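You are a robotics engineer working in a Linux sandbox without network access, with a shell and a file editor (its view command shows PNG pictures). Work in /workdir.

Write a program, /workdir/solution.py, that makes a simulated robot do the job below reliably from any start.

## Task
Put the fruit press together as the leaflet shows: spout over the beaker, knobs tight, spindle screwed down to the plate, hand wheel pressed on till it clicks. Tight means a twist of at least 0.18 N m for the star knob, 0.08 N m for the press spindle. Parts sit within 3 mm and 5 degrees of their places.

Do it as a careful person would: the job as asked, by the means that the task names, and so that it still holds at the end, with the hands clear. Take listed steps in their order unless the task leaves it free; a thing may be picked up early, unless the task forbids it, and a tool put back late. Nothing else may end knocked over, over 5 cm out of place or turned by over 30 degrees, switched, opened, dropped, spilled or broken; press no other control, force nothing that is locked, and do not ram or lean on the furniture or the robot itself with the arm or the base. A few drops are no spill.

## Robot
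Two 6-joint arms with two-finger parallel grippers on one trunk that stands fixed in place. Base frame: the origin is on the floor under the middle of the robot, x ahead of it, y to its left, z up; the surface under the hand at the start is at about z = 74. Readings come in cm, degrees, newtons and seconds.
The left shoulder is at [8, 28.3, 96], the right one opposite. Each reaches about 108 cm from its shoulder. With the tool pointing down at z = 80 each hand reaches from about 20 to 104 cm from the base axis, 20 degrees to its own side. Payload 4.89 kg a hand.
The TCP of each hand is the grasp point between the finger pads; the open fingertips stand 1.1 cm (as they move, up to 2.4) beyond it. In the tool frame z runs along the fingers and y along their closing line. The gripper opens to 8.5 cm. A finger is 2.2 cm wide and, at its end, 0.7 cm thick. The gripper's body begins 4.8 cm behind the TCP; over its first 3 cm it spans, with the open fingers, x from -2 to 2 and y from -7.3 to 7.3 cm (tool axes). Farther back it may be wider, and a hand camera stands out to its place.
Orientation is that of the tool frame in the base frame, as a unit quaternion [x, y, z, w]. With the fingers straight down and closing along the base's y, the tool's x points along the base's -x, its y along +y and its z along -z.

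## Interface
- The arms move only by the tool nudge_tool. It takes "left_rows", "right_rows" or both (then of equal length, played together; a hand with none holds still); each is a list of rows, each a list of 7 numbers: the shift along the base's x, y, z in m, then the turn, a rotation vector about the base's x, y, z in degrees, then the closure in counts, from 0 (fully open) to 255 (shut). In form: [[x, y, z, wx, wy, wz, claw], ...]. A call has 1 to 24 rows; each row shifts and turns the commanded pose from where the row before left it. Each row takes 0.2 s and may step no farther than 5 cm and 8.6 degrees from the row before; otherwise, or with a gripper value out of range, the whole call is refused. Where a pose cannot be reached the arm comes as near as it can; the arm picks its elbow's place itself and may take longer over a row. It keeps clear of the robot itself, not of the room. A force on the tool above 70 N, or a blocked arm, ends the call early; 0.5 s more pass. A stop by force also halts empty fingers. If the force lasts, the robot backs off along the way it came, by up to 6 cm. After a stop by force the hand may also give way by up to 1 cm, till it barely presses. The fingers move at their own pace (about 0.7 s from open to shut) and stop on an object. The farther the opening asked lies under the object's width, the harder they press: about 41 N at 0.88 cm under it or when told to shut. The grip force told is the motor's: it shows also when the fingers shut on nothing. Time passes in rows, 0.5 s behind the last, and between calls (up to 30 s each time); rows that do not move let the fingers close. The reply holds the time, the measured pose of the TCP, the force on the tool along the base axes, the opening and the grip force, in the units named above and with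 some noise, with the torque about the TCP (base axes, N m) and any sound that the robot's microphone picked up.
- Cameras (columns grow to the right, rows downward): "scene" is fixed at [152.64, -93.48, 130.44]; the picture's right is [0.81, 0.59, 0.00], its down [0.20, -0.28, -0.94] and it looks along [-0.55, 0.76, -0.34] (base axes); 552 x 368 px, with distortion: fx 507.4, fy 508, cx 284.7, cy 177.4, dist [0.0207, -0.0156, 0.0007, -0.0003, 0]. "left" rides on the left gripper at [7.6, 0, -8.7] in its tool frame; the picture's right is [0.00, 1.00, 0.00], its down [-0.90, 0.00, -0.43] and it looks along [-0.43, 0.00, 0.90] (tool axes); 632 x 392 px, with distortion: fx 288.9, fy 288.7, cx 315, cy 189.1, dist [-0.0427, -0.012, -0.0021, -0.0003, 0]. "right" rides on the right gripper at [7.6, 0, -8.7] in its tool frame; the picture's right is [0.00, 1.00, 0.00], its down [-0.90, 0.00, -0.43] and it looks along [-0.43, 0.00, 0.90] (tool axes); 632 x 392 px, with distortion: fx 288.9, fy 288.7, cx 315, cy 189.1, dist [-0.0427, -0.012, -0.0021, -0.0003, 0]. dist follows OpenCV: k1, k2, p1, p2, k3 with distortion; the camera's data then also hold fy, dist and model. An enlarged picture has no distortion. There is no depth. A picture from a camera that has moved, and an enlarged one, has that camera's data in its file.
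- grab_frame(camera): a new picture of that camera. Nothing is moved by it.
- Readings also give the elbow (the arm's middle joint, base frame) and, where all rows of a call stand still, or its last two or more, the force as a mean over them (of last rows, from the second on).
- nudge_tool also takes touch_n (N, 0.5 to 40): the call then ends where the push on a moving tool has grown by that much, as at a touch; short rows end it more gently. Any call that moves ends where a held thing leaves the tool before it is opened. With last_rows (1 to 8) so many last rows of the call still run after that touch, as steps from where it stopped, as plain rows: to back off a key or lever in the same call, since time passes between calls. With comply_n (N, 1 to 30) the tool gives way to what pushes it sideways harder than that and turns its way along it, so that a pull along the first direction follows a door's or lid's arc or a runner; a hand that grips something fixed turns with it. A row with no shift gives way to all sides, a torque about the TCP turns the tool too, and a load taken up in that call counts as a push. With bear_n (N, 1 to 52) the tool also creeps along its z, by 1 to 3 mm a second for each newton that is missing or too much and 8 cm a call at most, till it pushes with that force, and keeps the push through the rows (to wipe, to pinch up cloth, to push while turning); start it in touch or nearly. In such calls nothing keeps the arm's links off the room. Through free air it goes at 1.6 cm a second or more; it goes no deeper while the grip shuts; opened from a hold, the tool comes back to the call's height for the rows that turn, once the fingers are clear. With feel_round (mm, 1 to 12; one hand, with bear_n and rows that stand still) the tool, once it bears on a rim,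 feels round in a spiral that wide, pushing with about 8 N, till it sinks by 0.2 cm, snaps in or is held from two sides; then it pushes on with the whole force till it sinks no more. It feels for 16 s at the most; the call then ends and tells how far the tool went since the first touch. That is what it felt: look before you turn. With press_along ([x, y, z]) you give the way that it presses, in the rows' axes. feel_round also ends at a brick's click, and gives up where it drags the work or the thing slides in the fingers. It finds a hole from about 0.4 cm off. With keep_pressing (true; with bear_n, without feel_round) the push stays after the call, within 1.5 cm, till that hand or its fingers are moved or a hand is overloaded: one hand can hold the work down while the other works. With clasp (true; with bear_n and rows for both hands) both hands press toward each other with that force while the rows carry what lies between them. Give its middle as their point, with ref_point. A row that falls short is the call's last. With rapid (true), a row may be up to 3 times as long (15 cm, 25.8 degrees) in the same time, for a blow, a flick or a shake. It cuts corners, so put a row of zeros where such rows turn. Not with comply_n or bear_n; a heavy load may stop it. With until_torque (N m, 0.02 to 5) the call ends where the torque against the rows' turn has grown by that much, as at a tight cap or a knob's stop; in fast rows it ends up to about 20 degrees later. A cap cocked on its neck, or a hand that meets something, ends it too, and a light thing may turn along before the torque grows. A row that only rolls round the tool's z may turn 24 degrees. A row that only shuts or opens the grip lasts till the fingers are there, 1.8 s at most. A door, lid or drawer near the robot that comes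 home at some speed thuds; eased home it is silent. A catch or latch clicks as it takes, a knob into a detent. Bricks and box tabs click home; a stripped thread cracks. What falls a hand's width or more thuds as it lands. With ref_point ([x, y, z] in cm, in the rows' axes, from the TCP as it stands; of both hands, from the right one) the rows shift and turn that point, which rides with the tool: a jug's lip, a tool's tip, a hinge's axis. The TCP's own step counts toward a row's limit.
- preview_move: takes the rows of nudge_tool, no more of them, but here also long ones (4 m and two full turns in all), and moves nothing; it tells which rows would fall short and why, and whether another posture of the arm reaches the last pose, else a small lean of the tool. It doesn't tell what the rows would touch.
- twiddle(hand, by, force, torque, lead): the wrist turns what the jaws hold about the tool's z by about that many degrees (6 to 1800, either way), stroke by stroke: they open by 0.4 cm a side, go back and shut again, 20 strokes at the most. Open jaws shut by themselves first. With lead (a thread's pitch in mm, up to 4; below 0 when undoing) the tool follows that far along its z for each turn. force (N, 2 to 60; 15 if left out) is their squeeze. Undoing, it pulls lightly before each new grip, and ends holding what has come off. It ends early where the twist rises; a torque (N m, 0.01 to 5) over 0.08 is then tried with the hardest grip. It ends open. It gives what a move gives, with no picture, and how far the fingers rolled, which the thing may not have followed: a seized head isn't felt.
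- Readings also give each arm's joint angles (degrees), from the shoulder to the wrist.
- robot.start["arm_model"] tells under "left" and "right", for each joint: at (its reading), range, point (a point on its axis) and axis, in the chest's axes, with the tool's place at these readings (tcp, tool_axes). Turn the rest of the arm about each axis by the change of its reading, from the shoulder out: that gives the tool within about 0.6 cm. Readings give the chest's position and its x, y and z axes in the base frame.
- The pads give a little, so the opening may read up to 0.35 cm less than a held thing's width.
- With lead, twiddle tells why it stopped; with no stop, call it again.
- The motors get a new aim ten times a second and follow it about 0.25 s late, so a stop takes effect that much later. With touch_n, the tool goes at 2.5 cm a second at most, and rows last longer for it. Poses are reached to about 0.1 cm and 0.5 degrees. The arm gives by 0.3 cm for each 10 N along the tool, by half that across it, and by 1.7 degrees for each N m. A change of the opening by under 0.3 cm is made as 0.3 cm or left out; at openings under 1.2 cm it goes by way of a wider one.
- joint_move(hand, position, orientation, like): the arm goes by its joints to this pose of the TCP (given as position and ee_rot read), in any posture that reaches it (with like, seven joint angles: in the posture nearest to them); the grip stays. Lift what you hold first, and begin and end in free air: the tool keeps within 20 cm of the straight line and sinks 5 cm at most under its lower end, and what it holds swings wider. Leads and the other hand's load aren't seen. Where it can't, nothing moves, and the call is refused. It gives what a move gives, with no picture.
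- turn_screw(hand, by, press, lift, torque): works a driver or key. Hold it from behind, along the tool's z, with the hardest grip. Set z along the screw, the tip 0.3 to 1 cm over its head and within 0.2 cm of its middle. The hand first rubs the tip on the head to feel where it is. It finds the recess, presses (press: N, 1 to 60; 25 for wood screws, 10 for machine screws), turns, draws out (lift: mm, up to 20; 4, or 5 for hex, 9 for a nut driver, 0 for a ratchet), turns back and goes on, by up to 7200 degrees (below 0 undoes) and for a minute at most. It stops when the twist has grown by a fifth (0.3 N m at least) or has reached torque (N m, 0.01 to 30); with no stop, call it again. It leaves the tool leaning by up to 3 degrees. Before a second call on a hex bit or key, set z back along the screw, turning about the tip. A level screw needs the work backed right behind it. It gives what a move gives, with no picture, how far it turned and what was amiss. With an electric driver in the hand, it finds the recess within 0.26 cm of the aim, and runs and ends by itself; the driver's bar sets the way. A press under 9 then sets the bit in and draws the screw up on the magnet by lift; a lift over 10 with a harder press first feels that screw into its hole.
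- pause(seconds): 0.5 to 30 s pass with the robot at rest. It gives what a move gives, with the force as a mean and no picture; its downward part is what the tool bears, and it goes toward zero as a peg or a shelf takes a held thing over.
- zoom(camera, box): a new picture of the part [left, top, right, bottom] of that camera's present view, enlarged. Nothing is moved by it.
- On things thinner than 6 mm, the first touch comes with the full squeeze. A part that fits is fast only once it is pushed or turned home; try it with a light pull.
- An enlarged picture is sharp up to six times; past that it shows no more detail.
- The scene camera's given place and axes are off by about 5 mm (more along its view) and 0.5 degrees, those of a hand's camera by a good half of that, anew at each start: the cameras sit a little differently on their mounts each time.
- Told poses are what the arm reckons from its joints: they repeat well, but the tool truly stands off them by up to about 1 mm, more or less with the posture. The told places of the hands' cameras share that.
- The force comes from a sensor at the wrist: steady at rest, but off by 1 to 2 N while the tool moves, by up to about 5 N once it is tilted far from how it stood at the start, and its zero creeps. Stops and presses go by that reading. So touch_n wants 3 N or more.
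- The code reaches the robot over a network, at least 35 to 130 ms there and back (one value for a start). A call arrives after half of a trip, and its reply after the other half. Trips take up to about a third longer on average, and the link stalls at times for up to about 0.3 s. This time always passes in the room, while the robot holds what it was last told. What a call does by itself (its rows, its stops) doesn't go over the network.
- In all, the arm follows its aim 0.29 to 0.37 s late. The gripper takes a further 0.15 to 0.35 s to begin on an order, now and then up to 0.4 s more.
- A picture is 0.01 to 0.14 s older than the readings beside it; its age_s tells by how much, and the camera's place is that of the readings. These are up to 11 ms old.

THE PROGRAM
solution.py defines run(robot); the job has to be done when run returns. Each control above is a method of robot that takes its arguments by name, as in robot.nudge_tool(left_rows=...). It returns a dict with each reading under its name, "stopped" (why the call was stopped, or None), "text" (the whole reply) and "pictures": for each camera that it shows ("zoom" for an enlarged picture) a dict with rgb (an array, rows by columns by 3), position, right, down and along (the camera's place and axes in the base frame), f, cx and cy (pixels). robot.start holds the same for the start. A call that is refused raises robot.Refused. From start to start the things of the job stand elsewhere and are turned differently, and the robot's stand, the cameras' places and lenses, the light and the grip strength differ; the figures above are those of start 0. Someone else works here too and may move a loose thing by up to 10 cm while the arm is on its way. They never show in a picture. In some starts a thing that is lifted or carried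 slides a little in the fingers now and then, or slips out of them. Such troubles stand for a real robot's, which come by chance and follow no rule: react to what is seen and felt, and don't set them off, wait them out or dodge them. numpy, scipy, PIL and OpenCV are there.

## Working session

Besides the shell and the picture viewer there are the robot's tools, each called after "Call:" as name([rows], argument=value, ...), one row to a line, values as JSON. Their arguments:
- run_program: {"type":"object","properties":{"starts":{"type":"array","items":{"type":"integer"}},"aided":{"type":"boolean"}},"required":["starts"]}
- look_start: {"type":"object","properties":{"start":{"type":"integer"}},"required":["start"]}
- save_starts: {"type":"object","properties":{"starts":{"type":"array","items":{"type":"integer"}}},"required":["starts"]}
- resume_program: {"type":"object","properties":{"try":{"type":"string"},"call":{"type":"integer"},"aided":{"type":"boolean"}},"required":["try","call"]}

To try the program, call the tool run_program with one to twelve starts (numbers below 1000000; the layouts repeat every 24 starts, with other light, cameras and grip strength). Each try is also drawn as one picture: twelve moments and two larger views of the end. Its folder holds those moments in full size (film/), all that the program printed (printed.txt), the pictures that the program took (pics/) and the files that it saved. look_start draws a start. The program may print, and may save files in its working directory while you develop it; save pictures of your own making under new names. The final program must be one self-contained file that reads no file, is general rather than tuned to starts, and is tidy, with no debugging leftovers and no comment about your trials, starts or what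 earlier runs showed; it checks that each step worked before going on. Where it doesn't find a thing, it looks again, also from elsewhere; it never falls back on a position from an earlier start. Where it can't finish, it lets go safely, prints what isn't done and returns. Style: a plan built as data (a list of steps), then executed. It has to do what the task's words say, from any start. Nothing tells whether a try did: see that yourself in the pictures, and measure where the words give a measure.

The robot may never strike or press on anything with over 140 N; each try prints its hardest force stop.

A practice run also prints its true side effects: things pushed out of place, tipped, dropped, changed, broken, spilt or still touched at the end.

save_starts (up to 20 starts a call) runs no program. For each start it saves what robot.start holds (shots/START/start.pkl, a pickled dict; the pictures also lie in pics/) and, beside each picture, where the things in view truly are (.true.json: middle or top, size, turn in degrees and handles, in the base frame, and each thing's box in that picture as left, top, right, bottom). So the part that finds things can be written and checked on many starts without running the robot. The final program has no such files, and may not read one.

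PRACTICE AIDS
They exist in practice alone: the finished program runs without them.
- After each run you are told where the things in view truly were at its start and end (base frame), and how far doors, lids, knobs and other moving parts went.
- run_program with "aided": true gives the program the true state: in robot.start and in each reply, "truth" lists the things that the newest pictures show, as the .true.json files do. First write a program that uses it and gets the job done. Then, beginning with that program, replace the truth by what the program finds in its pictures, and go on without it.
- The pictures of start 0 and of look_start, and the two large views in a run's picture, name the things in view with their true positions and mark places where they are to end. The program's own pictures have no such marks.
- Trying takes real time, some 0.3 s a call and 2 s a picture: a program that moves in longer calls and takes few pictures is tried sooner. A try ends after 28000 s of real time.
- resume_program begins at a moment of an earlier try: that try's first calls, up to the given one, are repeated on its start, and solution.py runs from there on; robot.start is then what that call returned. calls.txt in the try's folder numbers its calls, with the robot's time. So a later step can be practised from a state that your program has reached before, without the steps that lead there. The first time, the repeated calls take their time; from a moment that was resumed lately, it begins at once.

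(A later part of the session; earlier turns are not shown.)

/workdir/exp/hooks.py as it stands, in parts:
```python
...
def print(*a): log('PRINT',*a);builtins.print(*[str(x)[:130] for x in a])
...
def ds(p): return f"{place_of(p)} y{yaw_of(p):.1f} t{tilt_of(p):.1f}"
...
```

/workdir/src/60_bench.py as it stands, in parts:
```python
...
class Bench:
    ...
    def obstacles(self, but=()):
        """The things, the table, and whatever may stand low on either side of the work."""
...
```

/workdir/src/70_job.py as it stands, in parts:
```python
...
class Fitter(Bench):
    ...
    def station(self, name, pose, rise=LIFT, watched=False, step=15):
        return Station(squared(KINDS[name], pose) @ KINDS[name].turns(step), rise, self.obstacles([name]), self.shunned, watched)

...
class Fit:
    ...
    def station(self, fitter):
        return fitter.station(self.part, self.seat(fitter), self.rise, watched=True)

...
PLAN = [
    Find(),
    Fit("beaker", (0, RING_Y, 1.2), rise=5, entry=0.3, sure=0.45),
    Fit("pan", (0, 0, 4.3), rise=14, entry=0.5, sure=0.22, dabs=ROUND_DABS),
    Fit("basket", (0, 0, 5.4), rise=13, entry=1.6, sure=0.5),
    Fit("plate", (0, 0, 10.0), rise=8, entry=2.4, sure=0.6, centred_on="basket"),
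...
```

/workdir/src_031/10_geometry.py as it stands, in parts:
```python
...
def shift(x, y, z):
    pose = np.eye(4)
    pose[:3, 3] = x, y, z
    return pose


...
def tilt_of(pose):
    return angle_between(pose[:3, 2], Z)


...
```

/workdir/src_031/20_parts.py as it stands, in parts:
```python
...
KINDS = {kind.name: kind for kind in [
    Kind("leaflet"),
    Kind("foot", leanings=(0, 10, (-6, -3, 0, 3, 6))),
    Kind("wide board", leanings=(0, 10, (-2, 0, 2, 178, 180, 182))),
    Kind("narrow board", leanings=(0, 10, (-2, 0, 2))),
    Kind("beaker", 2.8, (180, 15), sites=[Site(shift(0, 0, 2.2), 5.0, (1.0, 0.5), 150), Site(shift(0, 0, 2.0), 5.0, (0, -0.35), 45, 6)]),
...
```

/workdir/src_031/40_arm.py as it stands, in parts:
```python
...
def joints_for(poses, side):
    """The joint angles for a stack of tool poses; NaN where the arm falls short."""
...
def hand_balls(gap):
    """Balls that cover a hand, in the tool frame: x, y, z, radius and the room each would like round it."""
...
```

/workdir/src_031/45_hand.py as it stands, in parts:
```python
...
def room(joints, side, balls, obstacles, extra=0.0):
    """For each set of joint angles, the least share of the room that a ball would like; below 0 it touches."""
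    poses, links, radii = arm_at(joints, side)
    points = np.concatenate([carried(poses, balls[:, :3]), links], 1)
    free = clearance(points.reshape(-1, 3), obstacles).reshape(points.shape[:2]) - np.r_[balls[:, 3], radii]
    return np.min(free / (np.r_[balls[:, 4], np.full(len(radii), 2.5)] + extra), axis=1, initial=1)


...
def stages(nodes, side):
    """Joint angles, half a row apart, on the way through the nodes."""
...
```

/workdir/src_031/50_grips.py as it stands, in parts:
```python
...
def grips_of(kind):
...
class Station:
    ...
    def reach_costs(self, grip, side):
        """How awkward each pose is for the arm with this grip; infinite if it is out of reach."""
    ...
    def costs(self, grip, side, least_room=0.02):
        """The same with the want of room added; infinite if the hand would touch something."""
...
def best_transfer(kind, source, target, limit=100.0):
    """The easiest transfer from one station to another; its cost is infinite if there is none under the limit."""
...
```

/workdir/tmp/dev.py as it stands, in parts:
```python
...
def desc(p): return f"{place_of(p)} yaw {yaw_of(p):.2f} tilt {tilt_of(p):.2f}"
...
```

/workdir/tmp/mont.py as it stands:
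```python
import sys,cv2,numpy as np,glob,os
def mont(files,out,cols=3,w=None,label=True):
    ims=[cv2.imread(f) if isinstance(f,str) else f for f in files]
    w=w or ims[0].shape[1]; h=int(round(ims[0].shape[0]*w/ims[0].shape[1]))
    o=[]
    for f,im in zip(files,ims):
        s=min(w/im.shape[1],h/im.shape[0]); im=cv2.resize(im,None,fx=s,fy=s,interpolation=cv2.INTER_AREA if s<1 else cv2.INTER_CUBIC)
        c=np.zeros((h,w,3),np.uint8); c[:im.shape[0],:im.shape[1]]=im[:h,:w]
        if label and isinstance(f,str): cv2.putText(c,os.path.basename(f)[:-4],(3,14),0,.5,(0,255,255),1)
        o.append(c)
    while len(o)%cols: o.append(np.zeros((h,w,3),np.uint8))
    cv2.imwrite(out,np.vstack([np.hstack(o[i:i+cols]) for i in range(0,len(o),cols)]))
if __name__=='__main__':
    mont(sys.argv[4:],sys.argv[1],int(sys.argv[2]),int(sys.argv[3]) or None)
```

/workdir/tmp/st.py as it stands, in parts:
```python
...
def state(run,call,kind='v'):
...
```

Call:
run_program(starts=[38,30,31,32,33,34,35,36])

```text
start 38: the program ran to its end; ended at 1234 s after 753 calls; force stops 0; side effects: none; picture: runs/034_start38/film.png
truly, at the start (base frame, cm): fruit press foot middle [71.0, 0.4, 82.2], turned -1.0 degrees; juice beaker middle [89.4, 23.8, 76.3], turned -137.0 degrees; juice pan middle [65.7, -20.0, 76.1], turned -89.0 degrees; press basket middle [84.2, -20.0, 78.3], turned -140.0 degrees; pressing plate middle [69.2, 23.6, 76.4], turned 9.0 degrees; cross beam middle [54.3, 27.2, 74.7], turned 92.0 degrees; star knob middle [77.5, 18.8, 75.8], turned 90.0 degrees; star knob middle [83.7, 33.0, 75.8], turned 73.0 degrees; press spindle middle [82.4, 16.5, 76.0], turned -176.0 degrees; hand wheel middle [68.5, 38.0, 76.0], turned 30.0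 degrees; kitchen scale tare button middle [59.4, 69.5, 91.9], slid to -0.0 (shut 0.0, open 0.2); press beam board middle [73.0, 26.0, 75.6], turned 90.0 degrees; press basket board middle [72.6, -19.5, 74.4], turned 92.0 degrees; kitchen scale middle [68.0, 75.0, 90.9], turned -90.0 degrees; fruit press leaflet middle [43.0, 4.6, 87.3], turned 90.0 degrees
truly, at the end (base frame, cm): fruit press foot middle [71.0, 0.4, 82.2], turned -1.0 degrees; juice beaker middle [71.0, -6.3, 76.9], turned -139.0 degrees; juice pan middle [71.0, 2.1, 79.6], turned -1.0 degrees; press basket middle [71.1, 3.7, 82.9], turned -68.0 degrees; pressing plate middle [71.1, 3.7, 85.6], turned 15.0 degrees; cross beam middle [71.1, 3.7, 88.7], turned 179.0 degrees; star knob middle [62.6, 3.8, 90.4], turned 73.0 degrees; star knob middle [79.6, 3.6, 90.4], turned 47.0 degrees; press spindle middle [71.1, 3.7, 91.3], turned 161.0 degrees; hand wheel middle [71.1, 3.7, 95.7], turned -58.0 degrees; kitchen scale tare button middle [59.4, 69.5, 91.9], slid to -0.0 (shut 0.0, open 0.2); press basket board middle [72.6, -19.5, 74.4], turned 92.0 degrees; press beam board middle [73.0, 26.0, 75.6], turned 90.0 degrees; kitchen scale middle [68.0, 75.0, 90.9], turned -90.0 degrees
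truly, parts that move: kitchen scale tare button slides from 0 (shut) to 2 (open) mm: -0 at the start, -0 to -0 on the way, -0 at the end
The fruit press is put together.

start 30: the program ran to its end; ended at 941 s after 609 calls; force stops 0; side effects: none; picture: runs/034_start30/film.png
truly, at the start (base frame, cm): fruit press foot middle [83.6, -4.3, 82.2], turned 87.0 degrees; juice beaker middle [97.3, 33.4, 76.2], turned 175.0 degrees; juice pan middle [76.6, -25.5, 76.1], turned 90.0 degrees; press basket middle [93.4, -29.4, 78.3], turned -92.0 degrees; pressing plate middle [78.5, 15.5, 76.4], turned 90.0 degrees; cross beam middle [70.2, 21.0, 76.3], turned 90.0 degrees; star knob middle [88.5, 12.4, 75.8], turned -53.0 degrees; star knob middle [87.5, 28.2, 75.8], turned 90.0 degrees; press spindle middle [87.0, 21.0, 78.9], turned 90.0 degrees; hand wheel middle [79.6, 30.8, 76.2], turned 83.0 degrees; fruit press leaflet middle [53.4, 4.6, 87.3], turned 85.0 degrees; press basket board middle [83.0, -25.5, 74.4], turned 90.0 degrees
truly, at the end (base frame, cm): fruit press foot middle [83.5, -4.3, 82.2], turned 87.0 degrees; juice beaker middle [90.2, -4.6, 76.9], turned 32.0 degrees; juice pan middle [81.8, -4.3, 79.6], turned 86.0 degrees; press basket middle [80.4, -4.2, 82.9], turned -38.0 degrees; pressing plate middle [80.3, -4.1, 85.6], turned 100.0 degrees; cross beam middle [80.3, -4.1, 88.7], turned -93.0 degrees; star knob middle [79.8, -12.6, 90.4], turned -64.0 degrees; star knob middle [80.7, 4.3, 90.4], turned 31.0 degrees; press spindle middle [80.3, -4.1, 91.3], turned 83.0 degrees; hand wheel middle [80.3, -4.1, 95.7], turned 16.0 degrees; press beam board middle [83.0, 21.0, 75.6], turned 90.0 degrees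; press basket board middle [83.0, -25.5, 74.4], turned 90.0 degrees; kitchen scale tare button middle [69.4, 64.5, 91.9], slid to -0.0 (shut 0.0, open 0.2)
truly, parts that move: kitchen scale tare button slides from 0 (shut) to 2 (open) mm: -0 at the start, -0 to -0 on the way, -0 at the end
The fruit press is put together.

start 31: the program ran to its end; ended at 971 s after 643 calls; force stops 0; side effects: none; picture: runs/034_start31/film.png
truly, at the start (base frame, cm): fruit press foot middle [73.0, 1.0, 82.2], turned 90.0 degrees; juice beaker middle [90.9, 27.9, 75.7], turned -84.0 degrees; juice pan middle [64.4, -25.9, 76.1], turned -173.0 degrees; press basket middle [86.3, -18.1, 78.3], turned -159.0 degrees; pressing plate middle [67.4, 19.2, 76.4], turned 93.0 degrees; cross beam middle [58.8, 24.3, 76.3], turned 93.0 degrees; star knob middle [81.6, 18.5, 75.8], turned -58.0 degrees; star knob middle [79.5, 32.6, 75.8], turned 3.0 degrees; press spindle middle [75.5, 19.2, 76.0], turned 70.0 degrees; hand wheel middle [69.9, 31.1, 76.2], turned -167.0 degrees; press beam board middle [71.6, 24.9, 75.6], turned 93.0 degrees; fruit press leaflet middle [44.0, 1.0, 87.3], turned 90.0 degrees; press basket board middle [73.0, -20.5, 74.4], turned 90.0 degrees; kitchen scale tare button middle [59.4, 69.5, 91.9], slid to -0.0 (shut 0.0, open 0.2)
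truly, at the end (base frame, cm): fruit press foot middle [73.0, 1.0, 82.2], turned 90.0 degrees; juice beaker middle [79.7, 1.0, 76.9], turned -80.0 degrees; juice pan middle [71.3, 0.9, 79.6], turned 89.0 degrees; press basket middle [69.7, 0.9, 82.9], turned -120.0 degrees; pressing plate middle [69.7, 0.8, 85.6], turned 100.0 degrees; cross beam middle [69.7, 1.0, 88.7], turned 90.0 degrees; star knob middle [69.6, -7.5, 90.4], turned -72.0 degrees; star knob middle [69.7, 9.5, 90.4], turned -30.0 degrees; press spindle middle [69.7, 1.0, 91.3], turned 71.0 degrees; hand wheel middle [69.7, 1.0, 95.7], turned -168.0 degrees; press beam board middle [71.6, 24.9, 75.6], turned 93.0 degrees; press basket board middle [73.0, -20.5, 74.4], turned 90.0 degrees; kitchen scale tare button middle [59.4, 69.5, 91.9], slid to -0.0 (shut 0.0, open 0.2)
truly, parts that move: kitchen scale tare button slides from 0 (shut) to 2 (open) mm: -0 at the start, -0 to -0 on the way, -0 at the end
The fruit press is put together.

start 32: the program ran to its end; ended at 927 s after 621 calls; force stops 0; side effects: none; picture: runs/034_start32/film.png
truly, at the start (base frame, cm): fruit press foot middle [78.4, 0.2, 82.2], turned 95.0 degrees; juice beaker middle [102.2, 26.6, 75.7], turned -165.0 degrees; juice pan middle [71.6, -20.5, 76.1], turned 90.0 degrees; press basket middle [92.5, -25.9, 78.3], turned 143.0 degrees; pressing plate middle [72.2, 21.5, 76.4], turned 87.0 degrees; cross beam middle [64.2, 27.4, 76.3], turned 87.0 degrees; star knob middle [87.1, 17.6, 75.8], turned -63.0 degrees; star knob middle [84.0, 31.5, 75.8], turned -44.0 degrees; press spindle middle [81.2, 20.3, 76.0], turned -19.0 degrees; hand wheel middle [73.1, 36.0, 76.2],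 turned 160.0 degrees; press beam board middle [77.0, 26.7, 75.6], turned 87.0 degrees; fruit press leaflet middle [49.1, -9.5, 87.3], turned 91.0 degrees; press basket board middle [78.0, -20.5, 74.4], turned 90.0 degrees; kitchen scale tare button middle [64.4, 69.5, 91.9], slid to -0.0 (shut 0.0, open 0.2)
truly, at the end (base frame, cm): fruit press foot middle [78.4, 0.2, 82.2], turned 95.0 degrees; juice beaker middle [85.1, 0.7, 76.9], turned -155.0 degrees; juice pan middle [76.8, 0.1, 79.6], turned 95.0 degrees; press basket middle [75.1, -0.2, 82.9], turned -155.0 degrees; pressing plate middle [75.2, -0.3, 85.6], turned 91.0 degrees; cross beam middle [75.1, -0.2, 88.7], turned -85.0 degrees; star knob middle [75.9, -8.6, 90.4], turned -81.0 degrees; star knob middle [74.3, 8.3, 90.4], turned -71.0 degrees; press spindle middle [75.1, -0.2, 91.3], turned -160.0 degrees; hand wheel middle [75.1, -0.2, 95.7], turned 152.0 degrees; press beam board middle [77.0, 26.7, 75.6], turned 87.0 degrees; press basket board middle [78.0, -20.5, 74.4], turned 90.0 degrees; kitchen scale tare button middle [64.4, 69.5, 91.9], slid to -0.0 (shut 0.0, open 0.2)
truly, parts that move: kitchen scale tare button slides from 0 (shut) to 2 (open) mm: -0 at the start, -0 to -0 on the way, -0 at the end
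The fruit press is put together.

start 33: the program ran to its end; ended at 945 s after 611 calls; force stops 0; side effects: none; picture: runs/034_start33/film.png
truly, at the start (base frame, cm): fruit press foot middle [59.2, -0.8, 82.2], turned -82.0 degrees; juice beaker middle [33.6, -26.4, 75.7], turned 2.0 degrees; juice pan middle [68.5, 22.9, 76.1], turned 113.0 degrees; press basket middle [50.5, 24.4, 78.3], turned -94.0 degrees; pressing plate middle [66.5, -20.5, 76.4], turned -90.0 degrees; cross beam middle [74.8, -26.0, 76.3], turned -90.0 degrees; star knob middle [57.3, -16.6, 75.8], turned 32.0 degrees; star knob middle [57.5, -33.2, 75.8], turned -90.0 degrees; press spindle middle [58.0, -26.0, 78.9], turned -90.0 degrees; hand wheel middle [66.5, -31.8, 76.2], turned -90.0 degrees; press basket board middle [62.4, 20.6, 74.4], turned -91.0 degrees; press beam board middle [62.0, -26.0, 75.6], turned -90.0 degrees; kitchen scale tare button middle [75.6, -69.5, 91.9], slid to -0.0 (shut 0.0, open 0.2); fruit press leaflet middle [91.8, -1.4, 87.3], turned -93.0 degrees; kitchen scale middle [67.0, -75.0, 90.9], turned 90.0 degrees
truly, at the end (base frame, cm): fruit press foot middle [59.1, -0.9, 82.2], turned -82.0 degrees; juice beaker middle [52.6, -1.8, 76.9], turned -24.0 degrees; juice pan middle [60.8, -0.6, 79.6], turned -82.0 degrees; press basket middle [62.5, -0.3, 82.9], turned -8.0 degrees; pressing plate middle [62.4, -0.3, 85.6], turned -98.0 degrees; cross beam middle [62.5, -0.5, 88.7], turned -82.0 degrees; star knob middle [61.2, 8.0, 90.4], turned -12.0 degrees; star knob middle [63.6, -8.8, 90.4], turned -73.0 degrees; press spindle middle [62.5, -0.5, 91.3], turned -93.0 degrees; hand wheel middle [62.5, -0.5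, 95.7], turned -84.0 degrees; press beam board middle [62.0, -26.0, 75.6], turned -90.0 degrees; press basket board middle [62.4, 20.6, 74.4], turned -91.0 degrees
truly, parts that move: kitchen scale tare button slides from 0 (shut) to 2 (open) mm: -0 at the start, -0 to -0 on the way, -0 at the end
The fruit press is put together.

start 34: the program ran to its end; ended at 1045 s after 578 calls; force stops 0; side effects: none; picture: runs/034_start34/film.png
truly, at the start (base frame, cm): fruit press foot middle [88.3, -4.8, 82.2], turned 87.0 degrees; juice beaker middle [102.2, 30.8, 76.5], turned 50.0 degrees; juice pan middle [80.8, -32.8, 76.2], turned 142.0 degrees; press basket middle [101.7, -28.9, 78.3], turned -167.0 degrees; pressing plate middle [83.5, 15.5, 76.4], turned 90.0 degrees; cross beam middle [75.2, 21.0, 76.3], turned 90.0 degrees; star knob middle [92.5, 13.8, 75.8], turned 90.0 degrees; star knob middle [110.0, 24.4, 75.0], turned 11.0 degrees; press spindle middle [92.0, 21.0, 78.9], turned 90.0 degrees; hand wheel middle [89.0, 31.9, 76.2], turned -147.0 degrees; fruit press leaflet middle [58.4, 1.4, 87.3], turned 85.0 degrees; press basket board middle [88.0, -25.5, 74.4], turned 90.0 degrees; kitchen scale tare button middle [74.4, 64.5, 91.9], slid to -0.0 (shut 0.0, open 0.2); tub of oat flakes middle [54.0, 68.0, 96.0], turned -90.0 degrees; press beam board middle [88.0, 21.0, 75.6], turned 90.0 degrees; green tea towel middle [51.9, 52.9, 65.0], its own corners [[39.3, 52.3, 48.8], [63.4, 51.9, 48.0], [64.1, 54.1, 55.2], [40.4, 53.4, 54.5]], 5% lying open
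truly, at the end (base frame, cm): fruit press foot middle [88.3, -4.8, 82.2], turned 87.0 degrees; juice beaker middle [95.0, -5.1, 76.9], turned -40.0 degrees; juice pan middle [86.6, -4.7, 79.6], turned 86.0 degrees; press basket middle [85.2, -4.6, 82.9], turned 165.0 degrees; pressing plate middle [85.2, -4.7, 85.6], turned 78.0 degrees; cross beam middle [85.0, -4.7, 88.7], turned 87.0 degrees; star knob middle [85.5, 3.9, 90.4], turned 120.0 degrees; star knob middle [110.0, 24.4, 75.0], turned 11.0 degrees; press spindle middle [92.0, 21.0, 78.9], turned 90.0 degrees; hand wheel middle [89.0, 31.9, 76.2], turned -147.0 degrees; press beam board middle [88.0, 21.0, 75.6], turned 90.0 degrees; press basket board middle [88.0, -25.5, 74.4], turned 90.0 degrees; kitchen scale tare button middle [74.4, 64.5, 91.9], slid to -0.0 (shut 0.0, open 0.2)
truly, parts that move: kitchen scale tare button slides from 0 (shut) to 2 (open) mm: -0 at the start, -0 to -0 on the way, -0 at the end
fit the plate: the plate is not where it was seen
fit the second knob: the second knob cannot be gripped as it lies
fit the second knob: the second knob cannot be gripped as it lies
fit the second knob: the second knob cannot be gripped as it lies
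fit the second knob: the second knob cannot be gripped as it lies
fit the second knob: the second knob cannot be gripped as it lies
fit the second knob: the second knob cannot be gripped as it lies
Not done: fit the second knob; screw the second knob tight; fit the spindle; screw the spindle tight; fit the wheel; press the wheel on till

start 35: the program ran to its end; ended at 971 s after 604 calls; force stops 0; side effects: none; picture: runs/034_start35/film.png
truly, at the start (base frame, cm): fruit press foot middle [64.9, 3.4, 82.2], turned 171.0 degrees; juice beaker middle [44.7, -20.2, 75.7], turned 98.0 degrees; juice pan middle [73.4, 25.5, 76.1], turned -90.0 degrees; press basket middle [54.0, 31.1, 78.3], turned 77.0 degrees; pressing plate middle [71.5, -15.5, 76.4], turned -90.0 degrees; cross beam middle [79.8, -21.0, 76.3], turned -90.0 degrees; star knob middle [56.5, -13.9, 75.8], turned -39.0 degrees; star knob middle [54.1, -30.8, 75.8], turned -123.0 degrees; press spindle middle [62.5, -24.2, 76.0], turned 142.0 degrees; hand wheel middle [68.9, -32.6, 76.1], turned 165.0 degrees; press basket board middle [67.0, 25.5, 74.4], turned -90.0 degrees; press beam board middle [67.0, -21.0, 75.6], turned -90.0 degrees; kitchen scale tare button middle [80.6, -64.5, 91.9], slid to -0.0 (shut 0.0, open 0.2)
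truly, at the end (base frame, cm): fruit press foot middle [64.9, 3.4, 82.2], turned 171.0 degrees; juice beaker middle [65.8, 10.0, 76.9], turned 86.0 degrees; juice pan middle [64.8, 1.7, 79.6], turned 170.0 degrees; press basket middle [64.4, 0.2, 82.9], turned 168.0 degrees; pressing plate middle [64.4, 0.2, 85.6], turned -101.0 degrees; cross beam middle [64.4, 0.1, 88.7], turned 171.0 degrees; star knob middle [56.0, 1.4, 90.4], turned -80.0 degrees; star knob middle [72.8, -1.2, 90.4], turned -144.0 degrees; press spindle middle [64.4, 0.1, 91.3], turned -166.0 degrees; hand wheel middle [64.4, 0.1, 95.7], turned -104.0 degrees; press basket board middle [67.0, 25.5, 74.4], turned -90.0 degrees; press beam board middle [67.0, -21.0, 75.6], turned -90.0 degrees
truly, parts that move: kitchen scale tare button slides from 0 (shut) to 2 (open) mm: -0 at the start, -0 to -0 on the way, -0 at the end
The fruit press is put together.

start 36: the program ran to its end; ended at 1087 s after 654 calls; force stops 0; side effects: none; picture: runs/034_start36/film.png
truly, at the start (base frame, cm): fruit press foot middle [78.0, 1.0, 82.2], turned 90.0 degrees; juice beaker middle [83.6, 34.9, 76.5], turned -141.0 degrees; juice pan middle [71.6, -20.5, 76.1], turned 90.0 degrees; press basket middle [90.9, -18.6, 78.3], turned -62.0 degrees; pressing plate middle [73.5, 20.5, 76.4], turned 90.0 degrees; cross beam middle [65.2, 26.0, 76.3], turned 90.0 degrees; star knob middle [84.5, 15.2, 75.8], turned -101.0 degrees; star knob middle [107.1, 28.2, 75.0], turned 164.0 degrees; press spindle middle [84.9, 20.8, 76.0], turned -39.0 degrees; hand wheel middle [73.5, 31.8, 76.2], turned 90.0 degrees; fruit press leaflet middle [49.3, -6.3, 87.3], turned 89.0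 degrees; press basket board middle [78.0, -20.5, 74.4], turned 90.0 degrees; press beam board middle [78.0, 26.0, 75.6], turned 90.0 degrees
truly, at the end (base frame, cm): fruit press foot middle [78.0, 1.0, 82.2], turned 90.0 degrees; juice beaker middle [84.7, 1.0, 76.9], turned -147.0 degrees; juice pan middle [76.3, 1.0, 79.6], turned 90.0 degrees; press basket middle [74.6, 1.0, 82.9], turned -17.0 degrees; pressing plate middle [74.7, 0.9, 85.6], turned 97.0 degrees; cross beam middle [74.8, 1.0, 88.7], turned 90.0 degrees; star knob middle [74.7, 9.5, 90.4], turned -116.0 degrees; star knob middle [74.7, -7.5, 90.4], turned 149.0 degrees; press spindle middle [74.8, 1.0, 91.3], turned 110.0 degrees; hand wheel middle [74.8, 1.0, 95.7], turned 87.0 degrees; press beam board middle [78.0, 26.0, 75.6], turned 90.0 degrees; press basket board middle [77.5, -20.6, 74.4], turned 90.0 degrees; kitchen scale tare button middle [64.4, 69.5, 91.9], slid to -0.0 (shut 0.0, open 0.2)
truly, parts that move: kitchen scale tare button slides from 0 (shut) to 2 (open) mm: -0 at the start, -0 to -0 on the way, -0 at the end
fit the basket: the right hand did not arrive (stopped in row 6 (right hand): the held thing left the tool; the commanded pose is 
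The fruit press is put together.
```

```bash
cd /workdir; cat src/40_arm.py; cat tmp/st.py; grep -n "=====" runs/034_start34/log.txt | tail -9 | cut -c1-80; grep "pick second\|pick first" runs/025_start10/log.txt runs/023_start10/log.txt runs/034_start34/log.txt; ls runs/025_start10/state*
```

```text
# ---------------------------------------------------------------- the arms' build

SHOULDER = np.array([6.0, 42.0, 96.0])
UPPER_ARM, FOREARM, WRIST_ASIDE, WRIST_LINK, TOOL_LENGTH = 42.5, 39.2, 13.4, 10.0, 24.2
JOINT_LOW, JOINT_HIGH = np.array([(-60, 100), (-60, 105), (14, 155), (-60, 265), (10, 170), (-170, 170)], float).T
DOWN = np.diag([-1.0, 1.0, -1.0, 1.0])
CAMERA = shift(7.6, 0, -8.7) @ turn(Y, -25.55) @ turn(Z, 90)


def mirrored(poses, side):
    """The poses as the left arm has them, for side 1 (left) or -1 (right), and back."""
    mirror = np.diag([1.0, side, 1.0, 1.0])
    return mirror @ poses @ mirror


def joints_for(poses, side):
    """The joint angles for a stack of tool poses; NaN where the arm falls short."""
    poses = mirrored(poses, side)
    x, y, z = (poses[:, :3, 3] - TOOL_LENGTH * poses[:, :3, 2] - SHOULDER).T
    out = np.sqrt(np.maximum(x * x + y * y - WRIST_ASIDE ** 2, 1))
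    heading = np.arctan2(y, x) + np.arctan2(WRIST_ASIDE, out)
    wrist = Rotation.from_rotvec(-heading[:, None] * Z).as_matrix() @ (poses @ DOWN)[:, :3, :3]
    nod, roll = np.arctan2(wrist[:, 0, 2], wrist[:, 2, 2]), np.arctan2(wrist[:, 1, 0], wrist[:, 1, 1])
    sway = np.arccos(np.clip(wrist[:, 1, 2], -1, 1))
    out, z = out - WRIST_LINK * np.cos(nod), z + WRIST_LINK * np.sin(nod)
    elbow = np.arccos(np.clip((out ** 2 + z ** 2 - UPPER_ARM ** 2 - FOREARM ** 2) / (2 * UPPER_ARM * FOREARM), -1, 1))
    lift = np.arctan2(out, z) - np.arctan2(FOREARM * np.sin(elbow), UPPER_ARM + FOREARM * np.cos(elbow))
    joints = np.degrees(np.stack([-heading, lift, elbow, lift + elbow - nod, sway, roll], 1))
    joints[((joints < JOINT_LOW) | (joints > JOINT_HIGH)).any(1)] = np.nan
    return joints


def arm_at(joints, side):
    """For a stack of joint angles: the tool poses, and the centres and radii of balls that cover the links."""
    swivel, lift, elbow, bend, sway, roll = np.radians(joints).T

    def link(length, angle):
        return length * np.stack([np.sin(angle), 0 * angle, np.cos(angle)], 1)

    nod = lift + elbow - bend
    heading = Rotation.from_rotvec(-swivel[:, None] * Z).as_matrix()
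    hand = Rotation.from_euler("YXZ", np.stack([nod, sway - np.pi / 2, roll], 1)).as_matrix() @ DOWN[:3, :3]
    crook = link(UPPER_ARM, lift)
    cuff = crook + link(FOREARM, lift + elbow)
    aside = -WRIST_ASIDE * Y
    wrist = cuff + aside + link(WRIST_LINK, nod + np.pi / 2)
    stretches = [(crook / 2 + aside, crook + aside, 6.3, 6), (crook + 1.3 * aside, crook, 7.2, 4), (crook, cuff, 4.4, 14),
                 (cuff + 3 * Y, cuff + 1.1 * aside, 4.8, 6), (1.3 * (cuff + aside) - 0.3 * wrist, wrist, 4.8, 5),
                 (wrist - 2.5 * hand[:, :, 2], wrist + 9 * hand[:, :, 2], 4.6, 4)]
    centres = np.concatenate([np.linspace(a, b, count, axis=1) for a, b, _, count in stretches], 1)
    radii = np.concatenate([np.full(count, radius) for _, _, radius, count in stretches])
    poses = np.tile(np.eye(4), (len(joints), 1, 1))
    poses[:, :3, :3] = heading @ hand
    poses[:, :3, 3] = SHOULDER + np.einsum("nij,nj->ni", heading, wrist + TOOL_LENGTH * hand[:, :, 2])
    return mirrored(poses, side), (SHOULDER + centres @ heading.transpose(0, 2, 1)) * [1, side, 1], radii


def hand_balls(gap):
    """Balls that cover a hand, in the tool frame: x, y, z, radius and the room each would like round it."""
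    face, tip = gap / 2, fingertip(gap)
    finger = [(x, face + y, tip - z, 0.12, 0.4) for x in (-1, 0, 1) for y in (0.1, 0.6) for z in (0.1, 0.8, 1.7, 2.7, 3.7)]
    finger += [(x, face + 1.1, tip - z, 0.45, 0.4) for x in (-0.6, 0.6) for z in (1.3, 2.3, 3.3)]
    finger += [(x, face + y, tip - z, 1.1, 0.6) for x in (-1, 1) for y, z in ((1.4, 4.7), (2.8, 5.2))]
    finger += [(0, y, -6.8, 2.3, 1) for y in (0.9, 3.1, 5.2)]
    body = [(0, 0, z, 4.4, 1.5) for z in (-10.5, -13)] + [(4.5, 0, -13, 3, 1.5), (8.3, 0, -10.2, 3.5, 1.5)]
    return np.concatenate([finger, np.multiply(finger, [1, -1, 1, 1, 1]), body])


def gripper(gap):
    """A hand as it hides things in pictures, in the tool frame."""
    finger = Shape([Box((-1.2, 1.2), (0, 0.7), (-3.8, 0.05)), Box((-1.2, 1.2), (0.5, 1.6), (-5, -0.6)),
                    Box((-2, 2), (0.1, 4.5), (-9, -4.1))])
    pose = shift(0, gap / 2, fingertip(gap))
    return Shape([Box((-2, 2), (-4, 4), (-8, -6.5)), Tube(4.2, -28, -7.5), Box((4, 11), (-2.6, 2.6), (-14, -9.6))],
                 members=[(finger, pose), (finger, turn(Z, 180) @ pose)])


def carried(poses, points):
    """Where points of the tool frame lie for each of a stack of tool poses."""
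    return points @ poses[:, :3, :3].transpose(0, 2, 1) + poses[:, None, :3, 3]
from dev import *
class FakeRobot:
    pass
def state(run,call,kind='v'):
    f=max(f for f in glob.glob(f'/workdir/runs/{run}/{kind}*.pkl') if int(f[-8:-4])<=int(call))
    S=pickle.load(open(f,'rb'));F=Fitter.__new__(Fitter);F.hands={}
    for s,h in S['hands'].items():
        H=Hand.__new__(Hand);vars(H).update(h);F.hands[s]=H
    F.places,F.fitted,F.held,F.calibrated,F.fast=S['places'],S['fitted'],S['held'],S['calibrated'],S.get('fast',set())
    F.grip=S['grip'] and Grip(**S['grip']);F.hand=F.hands.get(S['side']);F.shunned=[];F.truth=S.get('truth')
    if 'pic' in S:
        H=[h for h in F.hands.values() if h.name==S['cam']][0];F.cam=H
        F.view=View(dict(S['pic'],rgb=cv2.imdecode(S['pic']['rgb'],1)),H.mount,[(gripper(H.gap),H.pose)])
    return F
360:[280 463s] ===== fit the first knob real 939 cpu 98
410:[307 499s] ===== screw the first knob tight real 1025 cpu 101
526:[420 743s] ===== fit the second knob real 1700 cpu 103
529:[421 748s] ===== fit the second knob real 1711 cpu 108
553:[452 806s] ===== fit the second knob real 1806 cpu 124
577:[483 866s] ===== fit the second knob real 1908 cpu 143
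601:[514 928s] ===== fit the second knob real 2012 cpu 162
625:[545 985s] ===== fit the second knob real 2105 cpu 178
649:[576 1041s] ===== take the hands clear real 2198 cpu 193
runs/025_start10/log.txt:[247 422s] pick first knob cost 2.5 side 1 pitch 15 w 3.5 gc 0.0 
runs/025_start10/log.txt:[421 751s] pick second knob cost 43.7 side 1 pitch 38 w 3.5 gc 3.0 
runs/023_start10/log.txt:[247 412s] pick first knob cost 2.6 side 1 pitch 15 w 3.5 gc 0.0 
runs/023_start10/log.txt:[403 717s] pick second knob cost 48.9 side 1 pitch 45 w 3.5 gc 1.5 
runs/034_start34/log.txt:[280 463s] pick first knob cost 2.7 side 1 pitch 15 w 3.5 gc 0.0 
runs/025_start10/state0003.pkl
runs/025_start10/state0122.pkl
runs/025_start10/state0146.pkl
runs/025_start10/state0172.pkl
runs/025_start10/state0197.pkl
runs/025_start10/state0223.pkl
runs/025_start10/state0247.pkl
runs/025_start10/state0273.pkl
runs/025_start10/state0421.pkl
runs/025_start10/state0447.pkl
runs/025_start10/state0530.pkl
runs/025_start10/state0556.pkl
runs/025_start10/state0664.pkl
runs/025_start10/state0690.pkl
runs/025_start10/state0701.pkl
```

View /workdir/runs/034_start34/film.png

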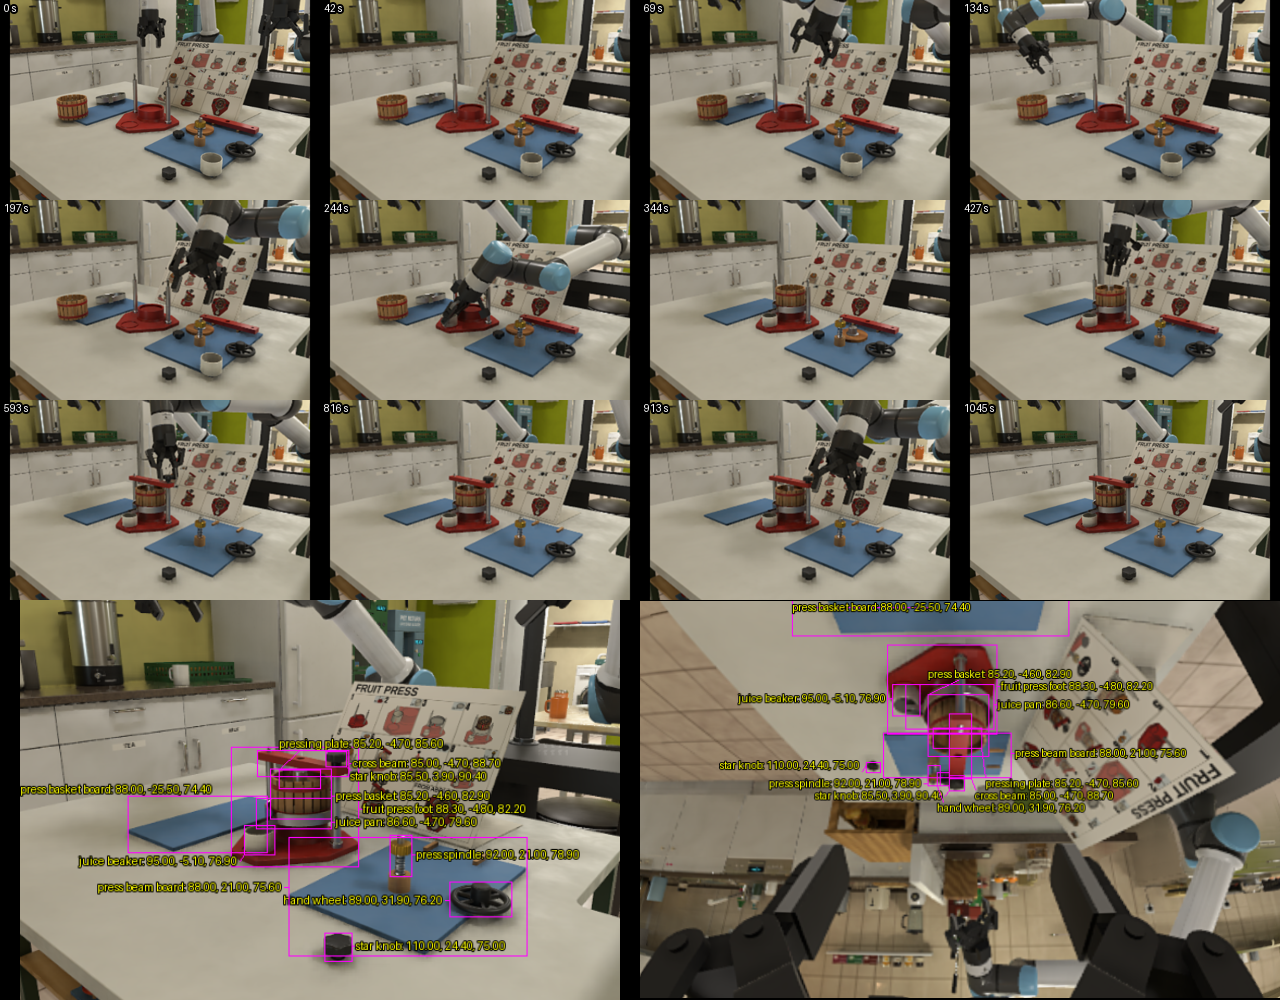

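```bash
cd /workdir/tmp && cat > far4.py <<'E'
from st import *
def study(run,call,name,point=None):
    F=state(run,call,'state');F.lain_low=set()
    if point is not None: F.places[name]=shift(*point)
    print(run,{n:ds(F.places[n]) for n in ('leaflet',name)})
    kind=KINDS[name];S=F.station(name,F.places[name],step=5);rows=[]
    names=['table']+[n for n in F.places if n!=name]
    for g in grips_of(kind):
        c=S.reach_costs(g,1)
        for i in np.flatnonzero(np.isfinite(c)):
            sh=[min(room(joints_for(st[i:i+1],1),1,hand_balls(gap),[o])[0] for st,gap in S.stages(g)) for o in S.obstacles[:1]+[S.obstacles[names.index('leaflet')]]]
            tool=S.poses[i]@g.pose
            rows.append((min(sh),180-tilt_of(g.pose),g.cost,np.degrees(np.arctan2(tool[1,2],tool[0,2])),*sh,*joints_for(tool[None],1)[0]))
    rows=np.array(sorted(rows,reverse=True))
    for p in sorted(set(rows[:,1].round())): print(rows[rows[:,1].round()==p][0])
study('034_start34',420,'second knob')
study('025_start10',421,'second knob')
E
python far4.py; cat dev.py | head -20
```

```text
import glob,pickle,sys,time,json,os
sys.path.insert(0,'/workdir/tmp')
from mont import mont
exec(''.join(open(f).read() for f in sorted(glob.glob('/workdir/src/*.py'))))
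np.set_printoptions(precision=3,suppress=True,linewidth=200)
NAMES={'foot':'fruit press foot','beaker':'juice beaker','pan':'juice pan','basket':'press basket','plate':'pressing plate','beam':'cross beam','knob':'star knob','spindle':'press spindle','wheel':'hand wheel'}
def draw(view,items,sc=1,im=None):
    im=cv2.resize(np.clip(view.rgb,0,255).astype(np.uint8)[...,::-1],None,fx=sc,fy=sc,interpolation=cv2.INTER_CUBIC).copy()
    for shape,pose in items:
        t=Trace(view,shape,pose,0.1,[i for i in items if i[1] is not pose])
        px,_=view.project(apply(pose,t.points));h=t.hits(pose)
        for p,k in zip(px,h):
            cv2.circle(im,tuple(int(v) for v in np.round(((p+.5)*sc-.5)*16)),20,(0,255,0) if k>.5 else (255,0,255),-1,cv2.LINE_AA,4)
    return im
def desc(p): return f"{place_of(p)} yaw {yaw_of(p):.2f} tilt {tilt_of(p):.2f}"
def dims(shape,obs,reach=0.15):
    """obs: list of (view,pose). per wall: dr, dlow, dhigh"""
    for i,w in enumerate(shape.walls):
        A=[];b=[];W=[]
        for v,pose in obs:Traceback (most recent call last):
  File "/workdir/tmp/far4.py", line 16, in <module>
    study('034_start34',420,'second knob')
    ~~~~~^^^^^^^^^^^^^^^^^^^^^^^^^^^^^^^^^
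  File "/workdir/tmp/far4.py", line 5, in study
    print(run,{n:ds(F.places[n]) for n in ('leaflet',name)})
                 ^^
NameError: name 'ds' is not defined. Did you mean: 'os'?
```

```bash
cd /workdir/tmp; sed -i 's/n:ds(/n:desc(/' far4.py && python far4.py; cat leaf.py | head -50
```

```text
034_start34 {'leaflet': '[57.6  1.2 74. ] yaw 84.00 tilt 0.00', 'second knob': '[110.064  24.245  73.983] yaw -19.42 tilt 0.00'}
[ -0.061  38.      3.     -4.423   1.     -0.061   2.019  86.304  16.662 140.942  88.521  -1.894]
[  0.143  45.      3.      5.577   0.472   0.143   4.091  85.84   22.181 152.611  96.82    6.869]
[ -0.455  60.      3.    -24.423  -0.455  -0.04   -3.472  87.046  30.316 174.208  66.098 165.175]
[ -4.614  75.      3.      0.577  -4.614  -1.802   3.334  97.645  19.334 191.945  93.778   1.014]
025_start10 {'leaflet': '[58.   0.8 74. ] yaw 84.00 tilt 0.00', 'second knob': '[110.113  24.389  74.045] yaw -18.67 tilt 0.00'}
[  0.11   38.      3.     -8.667   1.      0.11    1.154  85.86   17.462 141.083  85.383  -5.933]
[  0.285  45.      3.      1.333   0.513   0.285   3.092  84.773  24.431 154.118  93.127   3.132]
[ -0.441  60.      3.    -23.667  -0.441   0.181  -3.386  86.918  30.53  174.494  66.804 165.676]
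[ -4.572  75.      3.    -23.667  -4.572  -0.838  -4.236  98.054  18.187 189.374  63.126  -7.804]
from dev import *
M=pickle.load(open('/workdir/data/mounts.pkl','rb'))
acc=[];ims=[]
for s in STARTS:
    d=load(s);TT=true_things(d);L=[p for n,p,_ in TT if n=='leaflet'][0]
    for x in d['shots']:
        if x['tag']=='tile1':
            v=x['view'];v.pose=v.told@M[s,x['cam']][0]
            im=rect(v,L@LEAFLET_FACE,(-24,24),(-3,33),16,100).astype(float);im[im.sum(2)==0]=np.nan;acc.append(im)
    views=[x['view'] for x in d['shots'] if x['tag'].startswith('tile')]
    ch=Chart(views,place_of(L),30);c=len(ch.cells)//2
    print(s,[round(float(ch.match(col,apply(turn(Z,yaw_of(L)),p))[c-1:c+2,c-1:c+2].max()),2) for col,p in MARKS['leaflet'][1]],end=' ')
im=np.nan_to_num(np.nanmedian(acc,0)).astype(np.uint8)
for (col,p),c in zip(MARKS['leaflet'][1],[(0,255,0),(255,0,0),(0,255,255)]):
    for u,v,_ in apply(inv(LEAFLET_FACE),p): cv2.circle(im,(int((u+24)*16),int((33-v)*16)),3,c,-1)
for u in range(-20,21,5): cv2.putText(im,str(u),(int((u+24)*16)-5,570),0,.4,(255,0,0));cv2.line(im,((u+24)*16,545),((u+24)*16,555),(255,0,0))
for v in range(0,31,5): cv2.putText(im,str(v)+'-',(5,int((33-v)*16)+4),0,.4,(255,0,0))
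d=load(4);v=[x['view'] for x in d['shots'] if x['tag']=='tile0'][1];C=colours_in(v)
sm=lambda a:cv2.resize((255*a).astype(np.uint8),(468,288),interpolation=cv2.INTER_AREA)
cv2.imwrite('m.png',np.hstack([im,np.vstack([sm(v.rgb[...,::-1]/255),sm(C[...,[3,1,0]])]),np.vstack([sm(C[...,[4,5,2]]),sm(C[...,[6,6,6]])])]))
```

```bash
cd /workdir/tmp && cat > far5.py <<'E'
from st import *
F=state('034_start34',420,'state');F.lain_low=set();name='second knob'
kind=KINDS[name];S=F.station(name,F.places[name],step=5);T=[s for s in PLAN if str(s)=='fit the '+name][0].station(F)
names=['table']+[n for n in F.places if n!=name];print(names)
for g in grips_of(kind):
    c=S.reach_costs(g,1)
    if np.isfinite(c.min()) and 180-tilt_of(g.pose)<61:
        R=[]
        for i in np.flatnonzero(np.isfinite(c)):
            sh=[min(room(joints_for(st[i:i+1],1),1,hand_balls(gap),[o])[0] for st,gap in S.stages(g)) for o in S.obstacles];R.append((min(sh),sh))
        print(round(180-tilt_of(g.pose)),g.cost,'%.1f %.1f %.1f'%(c.min(),S.costs(g,1).min(),T.costs(g,1).min()),np.array(max(R)[1]))
print(best_transfer(kind,S,T).cost)
for n,p in F.places.items(): print(n,desc(p))
E
python far5.py; sed -n 526,553p ../runs/034_start34/log.txt | grep -v "  \. " | cut -c1-150
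```

```text
['table', 'leaflet', 'foot', 'wide board', 'narrow board', 'wheel', 'spindle']
60 0.0 7.9 inf 20.6 [-2.295 -0.36   1.    -2.017  1.    -0.545  1.   ]
60 1.5000000000000002 7.7 inf 21.4 [-2.195 -0.179  1.    -1.919  1.    -0.592  1.   ]
60 3.0000000000000004 7.6 inf 22.9 [-2.095  0.008  1.    -1.822  1.    -0.624  1.   ]
45 0.0 6.0 inf 4.7 [ 0.101  0.014  1.    -0.345  1.     1.    -0.164]
45 1.5000000000000002 5.8 inf 4.7 [ 0.33  -0.007  1.    -0.203  1.     1.    -0.16 ]
45 3.0000000000000004 5.6 inf 4.7 [ 0.472 -0.091  1.    -0.062  1.     1.     0.895]
45 0.0 8.4 inf 5.5 [ 0.101 -0.112  1.     1.     1.     1.     1.   ]
45 1.5000000000000002 8.1 inf 5.5 [ 0.101 -0.081  1.     1.     1.     1.     1.   ]
45 3.0000000000000004 7.8 inf 5.5 [ 0.064 -0.12   1.     1.     1.     1.     1.   ]
60 0.0 10.9 inf 8.1 [-0.778 -0.347  1.    -0.356  1.    -0.682  1.   ]
60 1.5000000000000002 10.6 inf 8.1 [-0.516 -0.126  1.    -0.719  1.    -0.595  1.   ]
60 3.0000000000000004 10.3 inf 8.1 [-0.455 -0.04   1.    -0.648  1.    -0.477  1.   ]
38 1.5000000000000002 6.7 inf 3.3 [ 0.759 -0.219  1.     0.946  1.     1.     1.   ]
38 3.0000000000000004 6.2 inf 3.3 [ 1.    -0.061  1.     1.     1.     1.     0.229]
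38 1.5000000000000002 10.0 inf 4.2 [ 0.759 -0.219  1.     1.     1.     1.     1.   ]
38 3.0000000000000004 9.1 inf 4.2 [ 1.    -0.134  1.     1.     1.     1.     1.   ]
inf
leaflet [57.6  1.2 74. ] yaw 84.00 tilt 0.00
foot [85.02  -4.589 74.   ] yaw 86.88 tilt 0.00
wide board [88.151 20.812 74.   ] yaw 89.97 tilt 0.00
narrow board [ 88.057 -25.442  74.   ] yaw 90.10 tilt 0.00
wheel [89.083 31.765 74.81 ] yaw 17.52 tilt 0.11
spindle [91.89  21.108 74.783] yaw 1.45 tilt 2.07
second knob [110.064  24.245  73.983] yaw -19.42 tilt 0.00
[420 743s] ===== fit the second knob real 1700 cpu 103
[420 743s] fetch second knob 
[420 743s] PRINT fit the second knob: the second knob cannot be gripped as it lies
[421 748s] ===== fit the second knob real 1711 cpu 108
[421 748s] fetch second knob 
[421 748s] take_stock 
[443 781s]   fit foot 8 sc 0.61 moved [0.06 0.18 0.02] [ 0.78 -0.26  0.2 ] 
[443 781s]   fit wide board 8 sc 0.74 moved [-0.04  0.03 -0.04] [ 0.38  0.34 -0.14] 
[443 781s]   fit narrow board 8 sc 0.79 moved [-0.06  0.08 -0.07] [0.28 0.24 0.02] 
[443 781s]   fit wheel 8 sc 0.75 moved [ 0.01 -0.04 -0.01] [-0.09  0.28  0.93] 
[443 781s]   fit spindle 8 sc 0.50 moved [-0.09 -0.06 -0.  ] [-0.14 -0.   -0.05] 
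[443 781s] inspect second knob 
[443 781s] look_round  second knob    
[451 796s]   settle knob sc 0.89 [110.05  24.24  73.99] y40.7 t0.0 
[451 796s] PRINT fit the second knob: the second knob cannot be gripped as it lies
[452 806s] ===== fit the second knob real 1806 cpu 124
```

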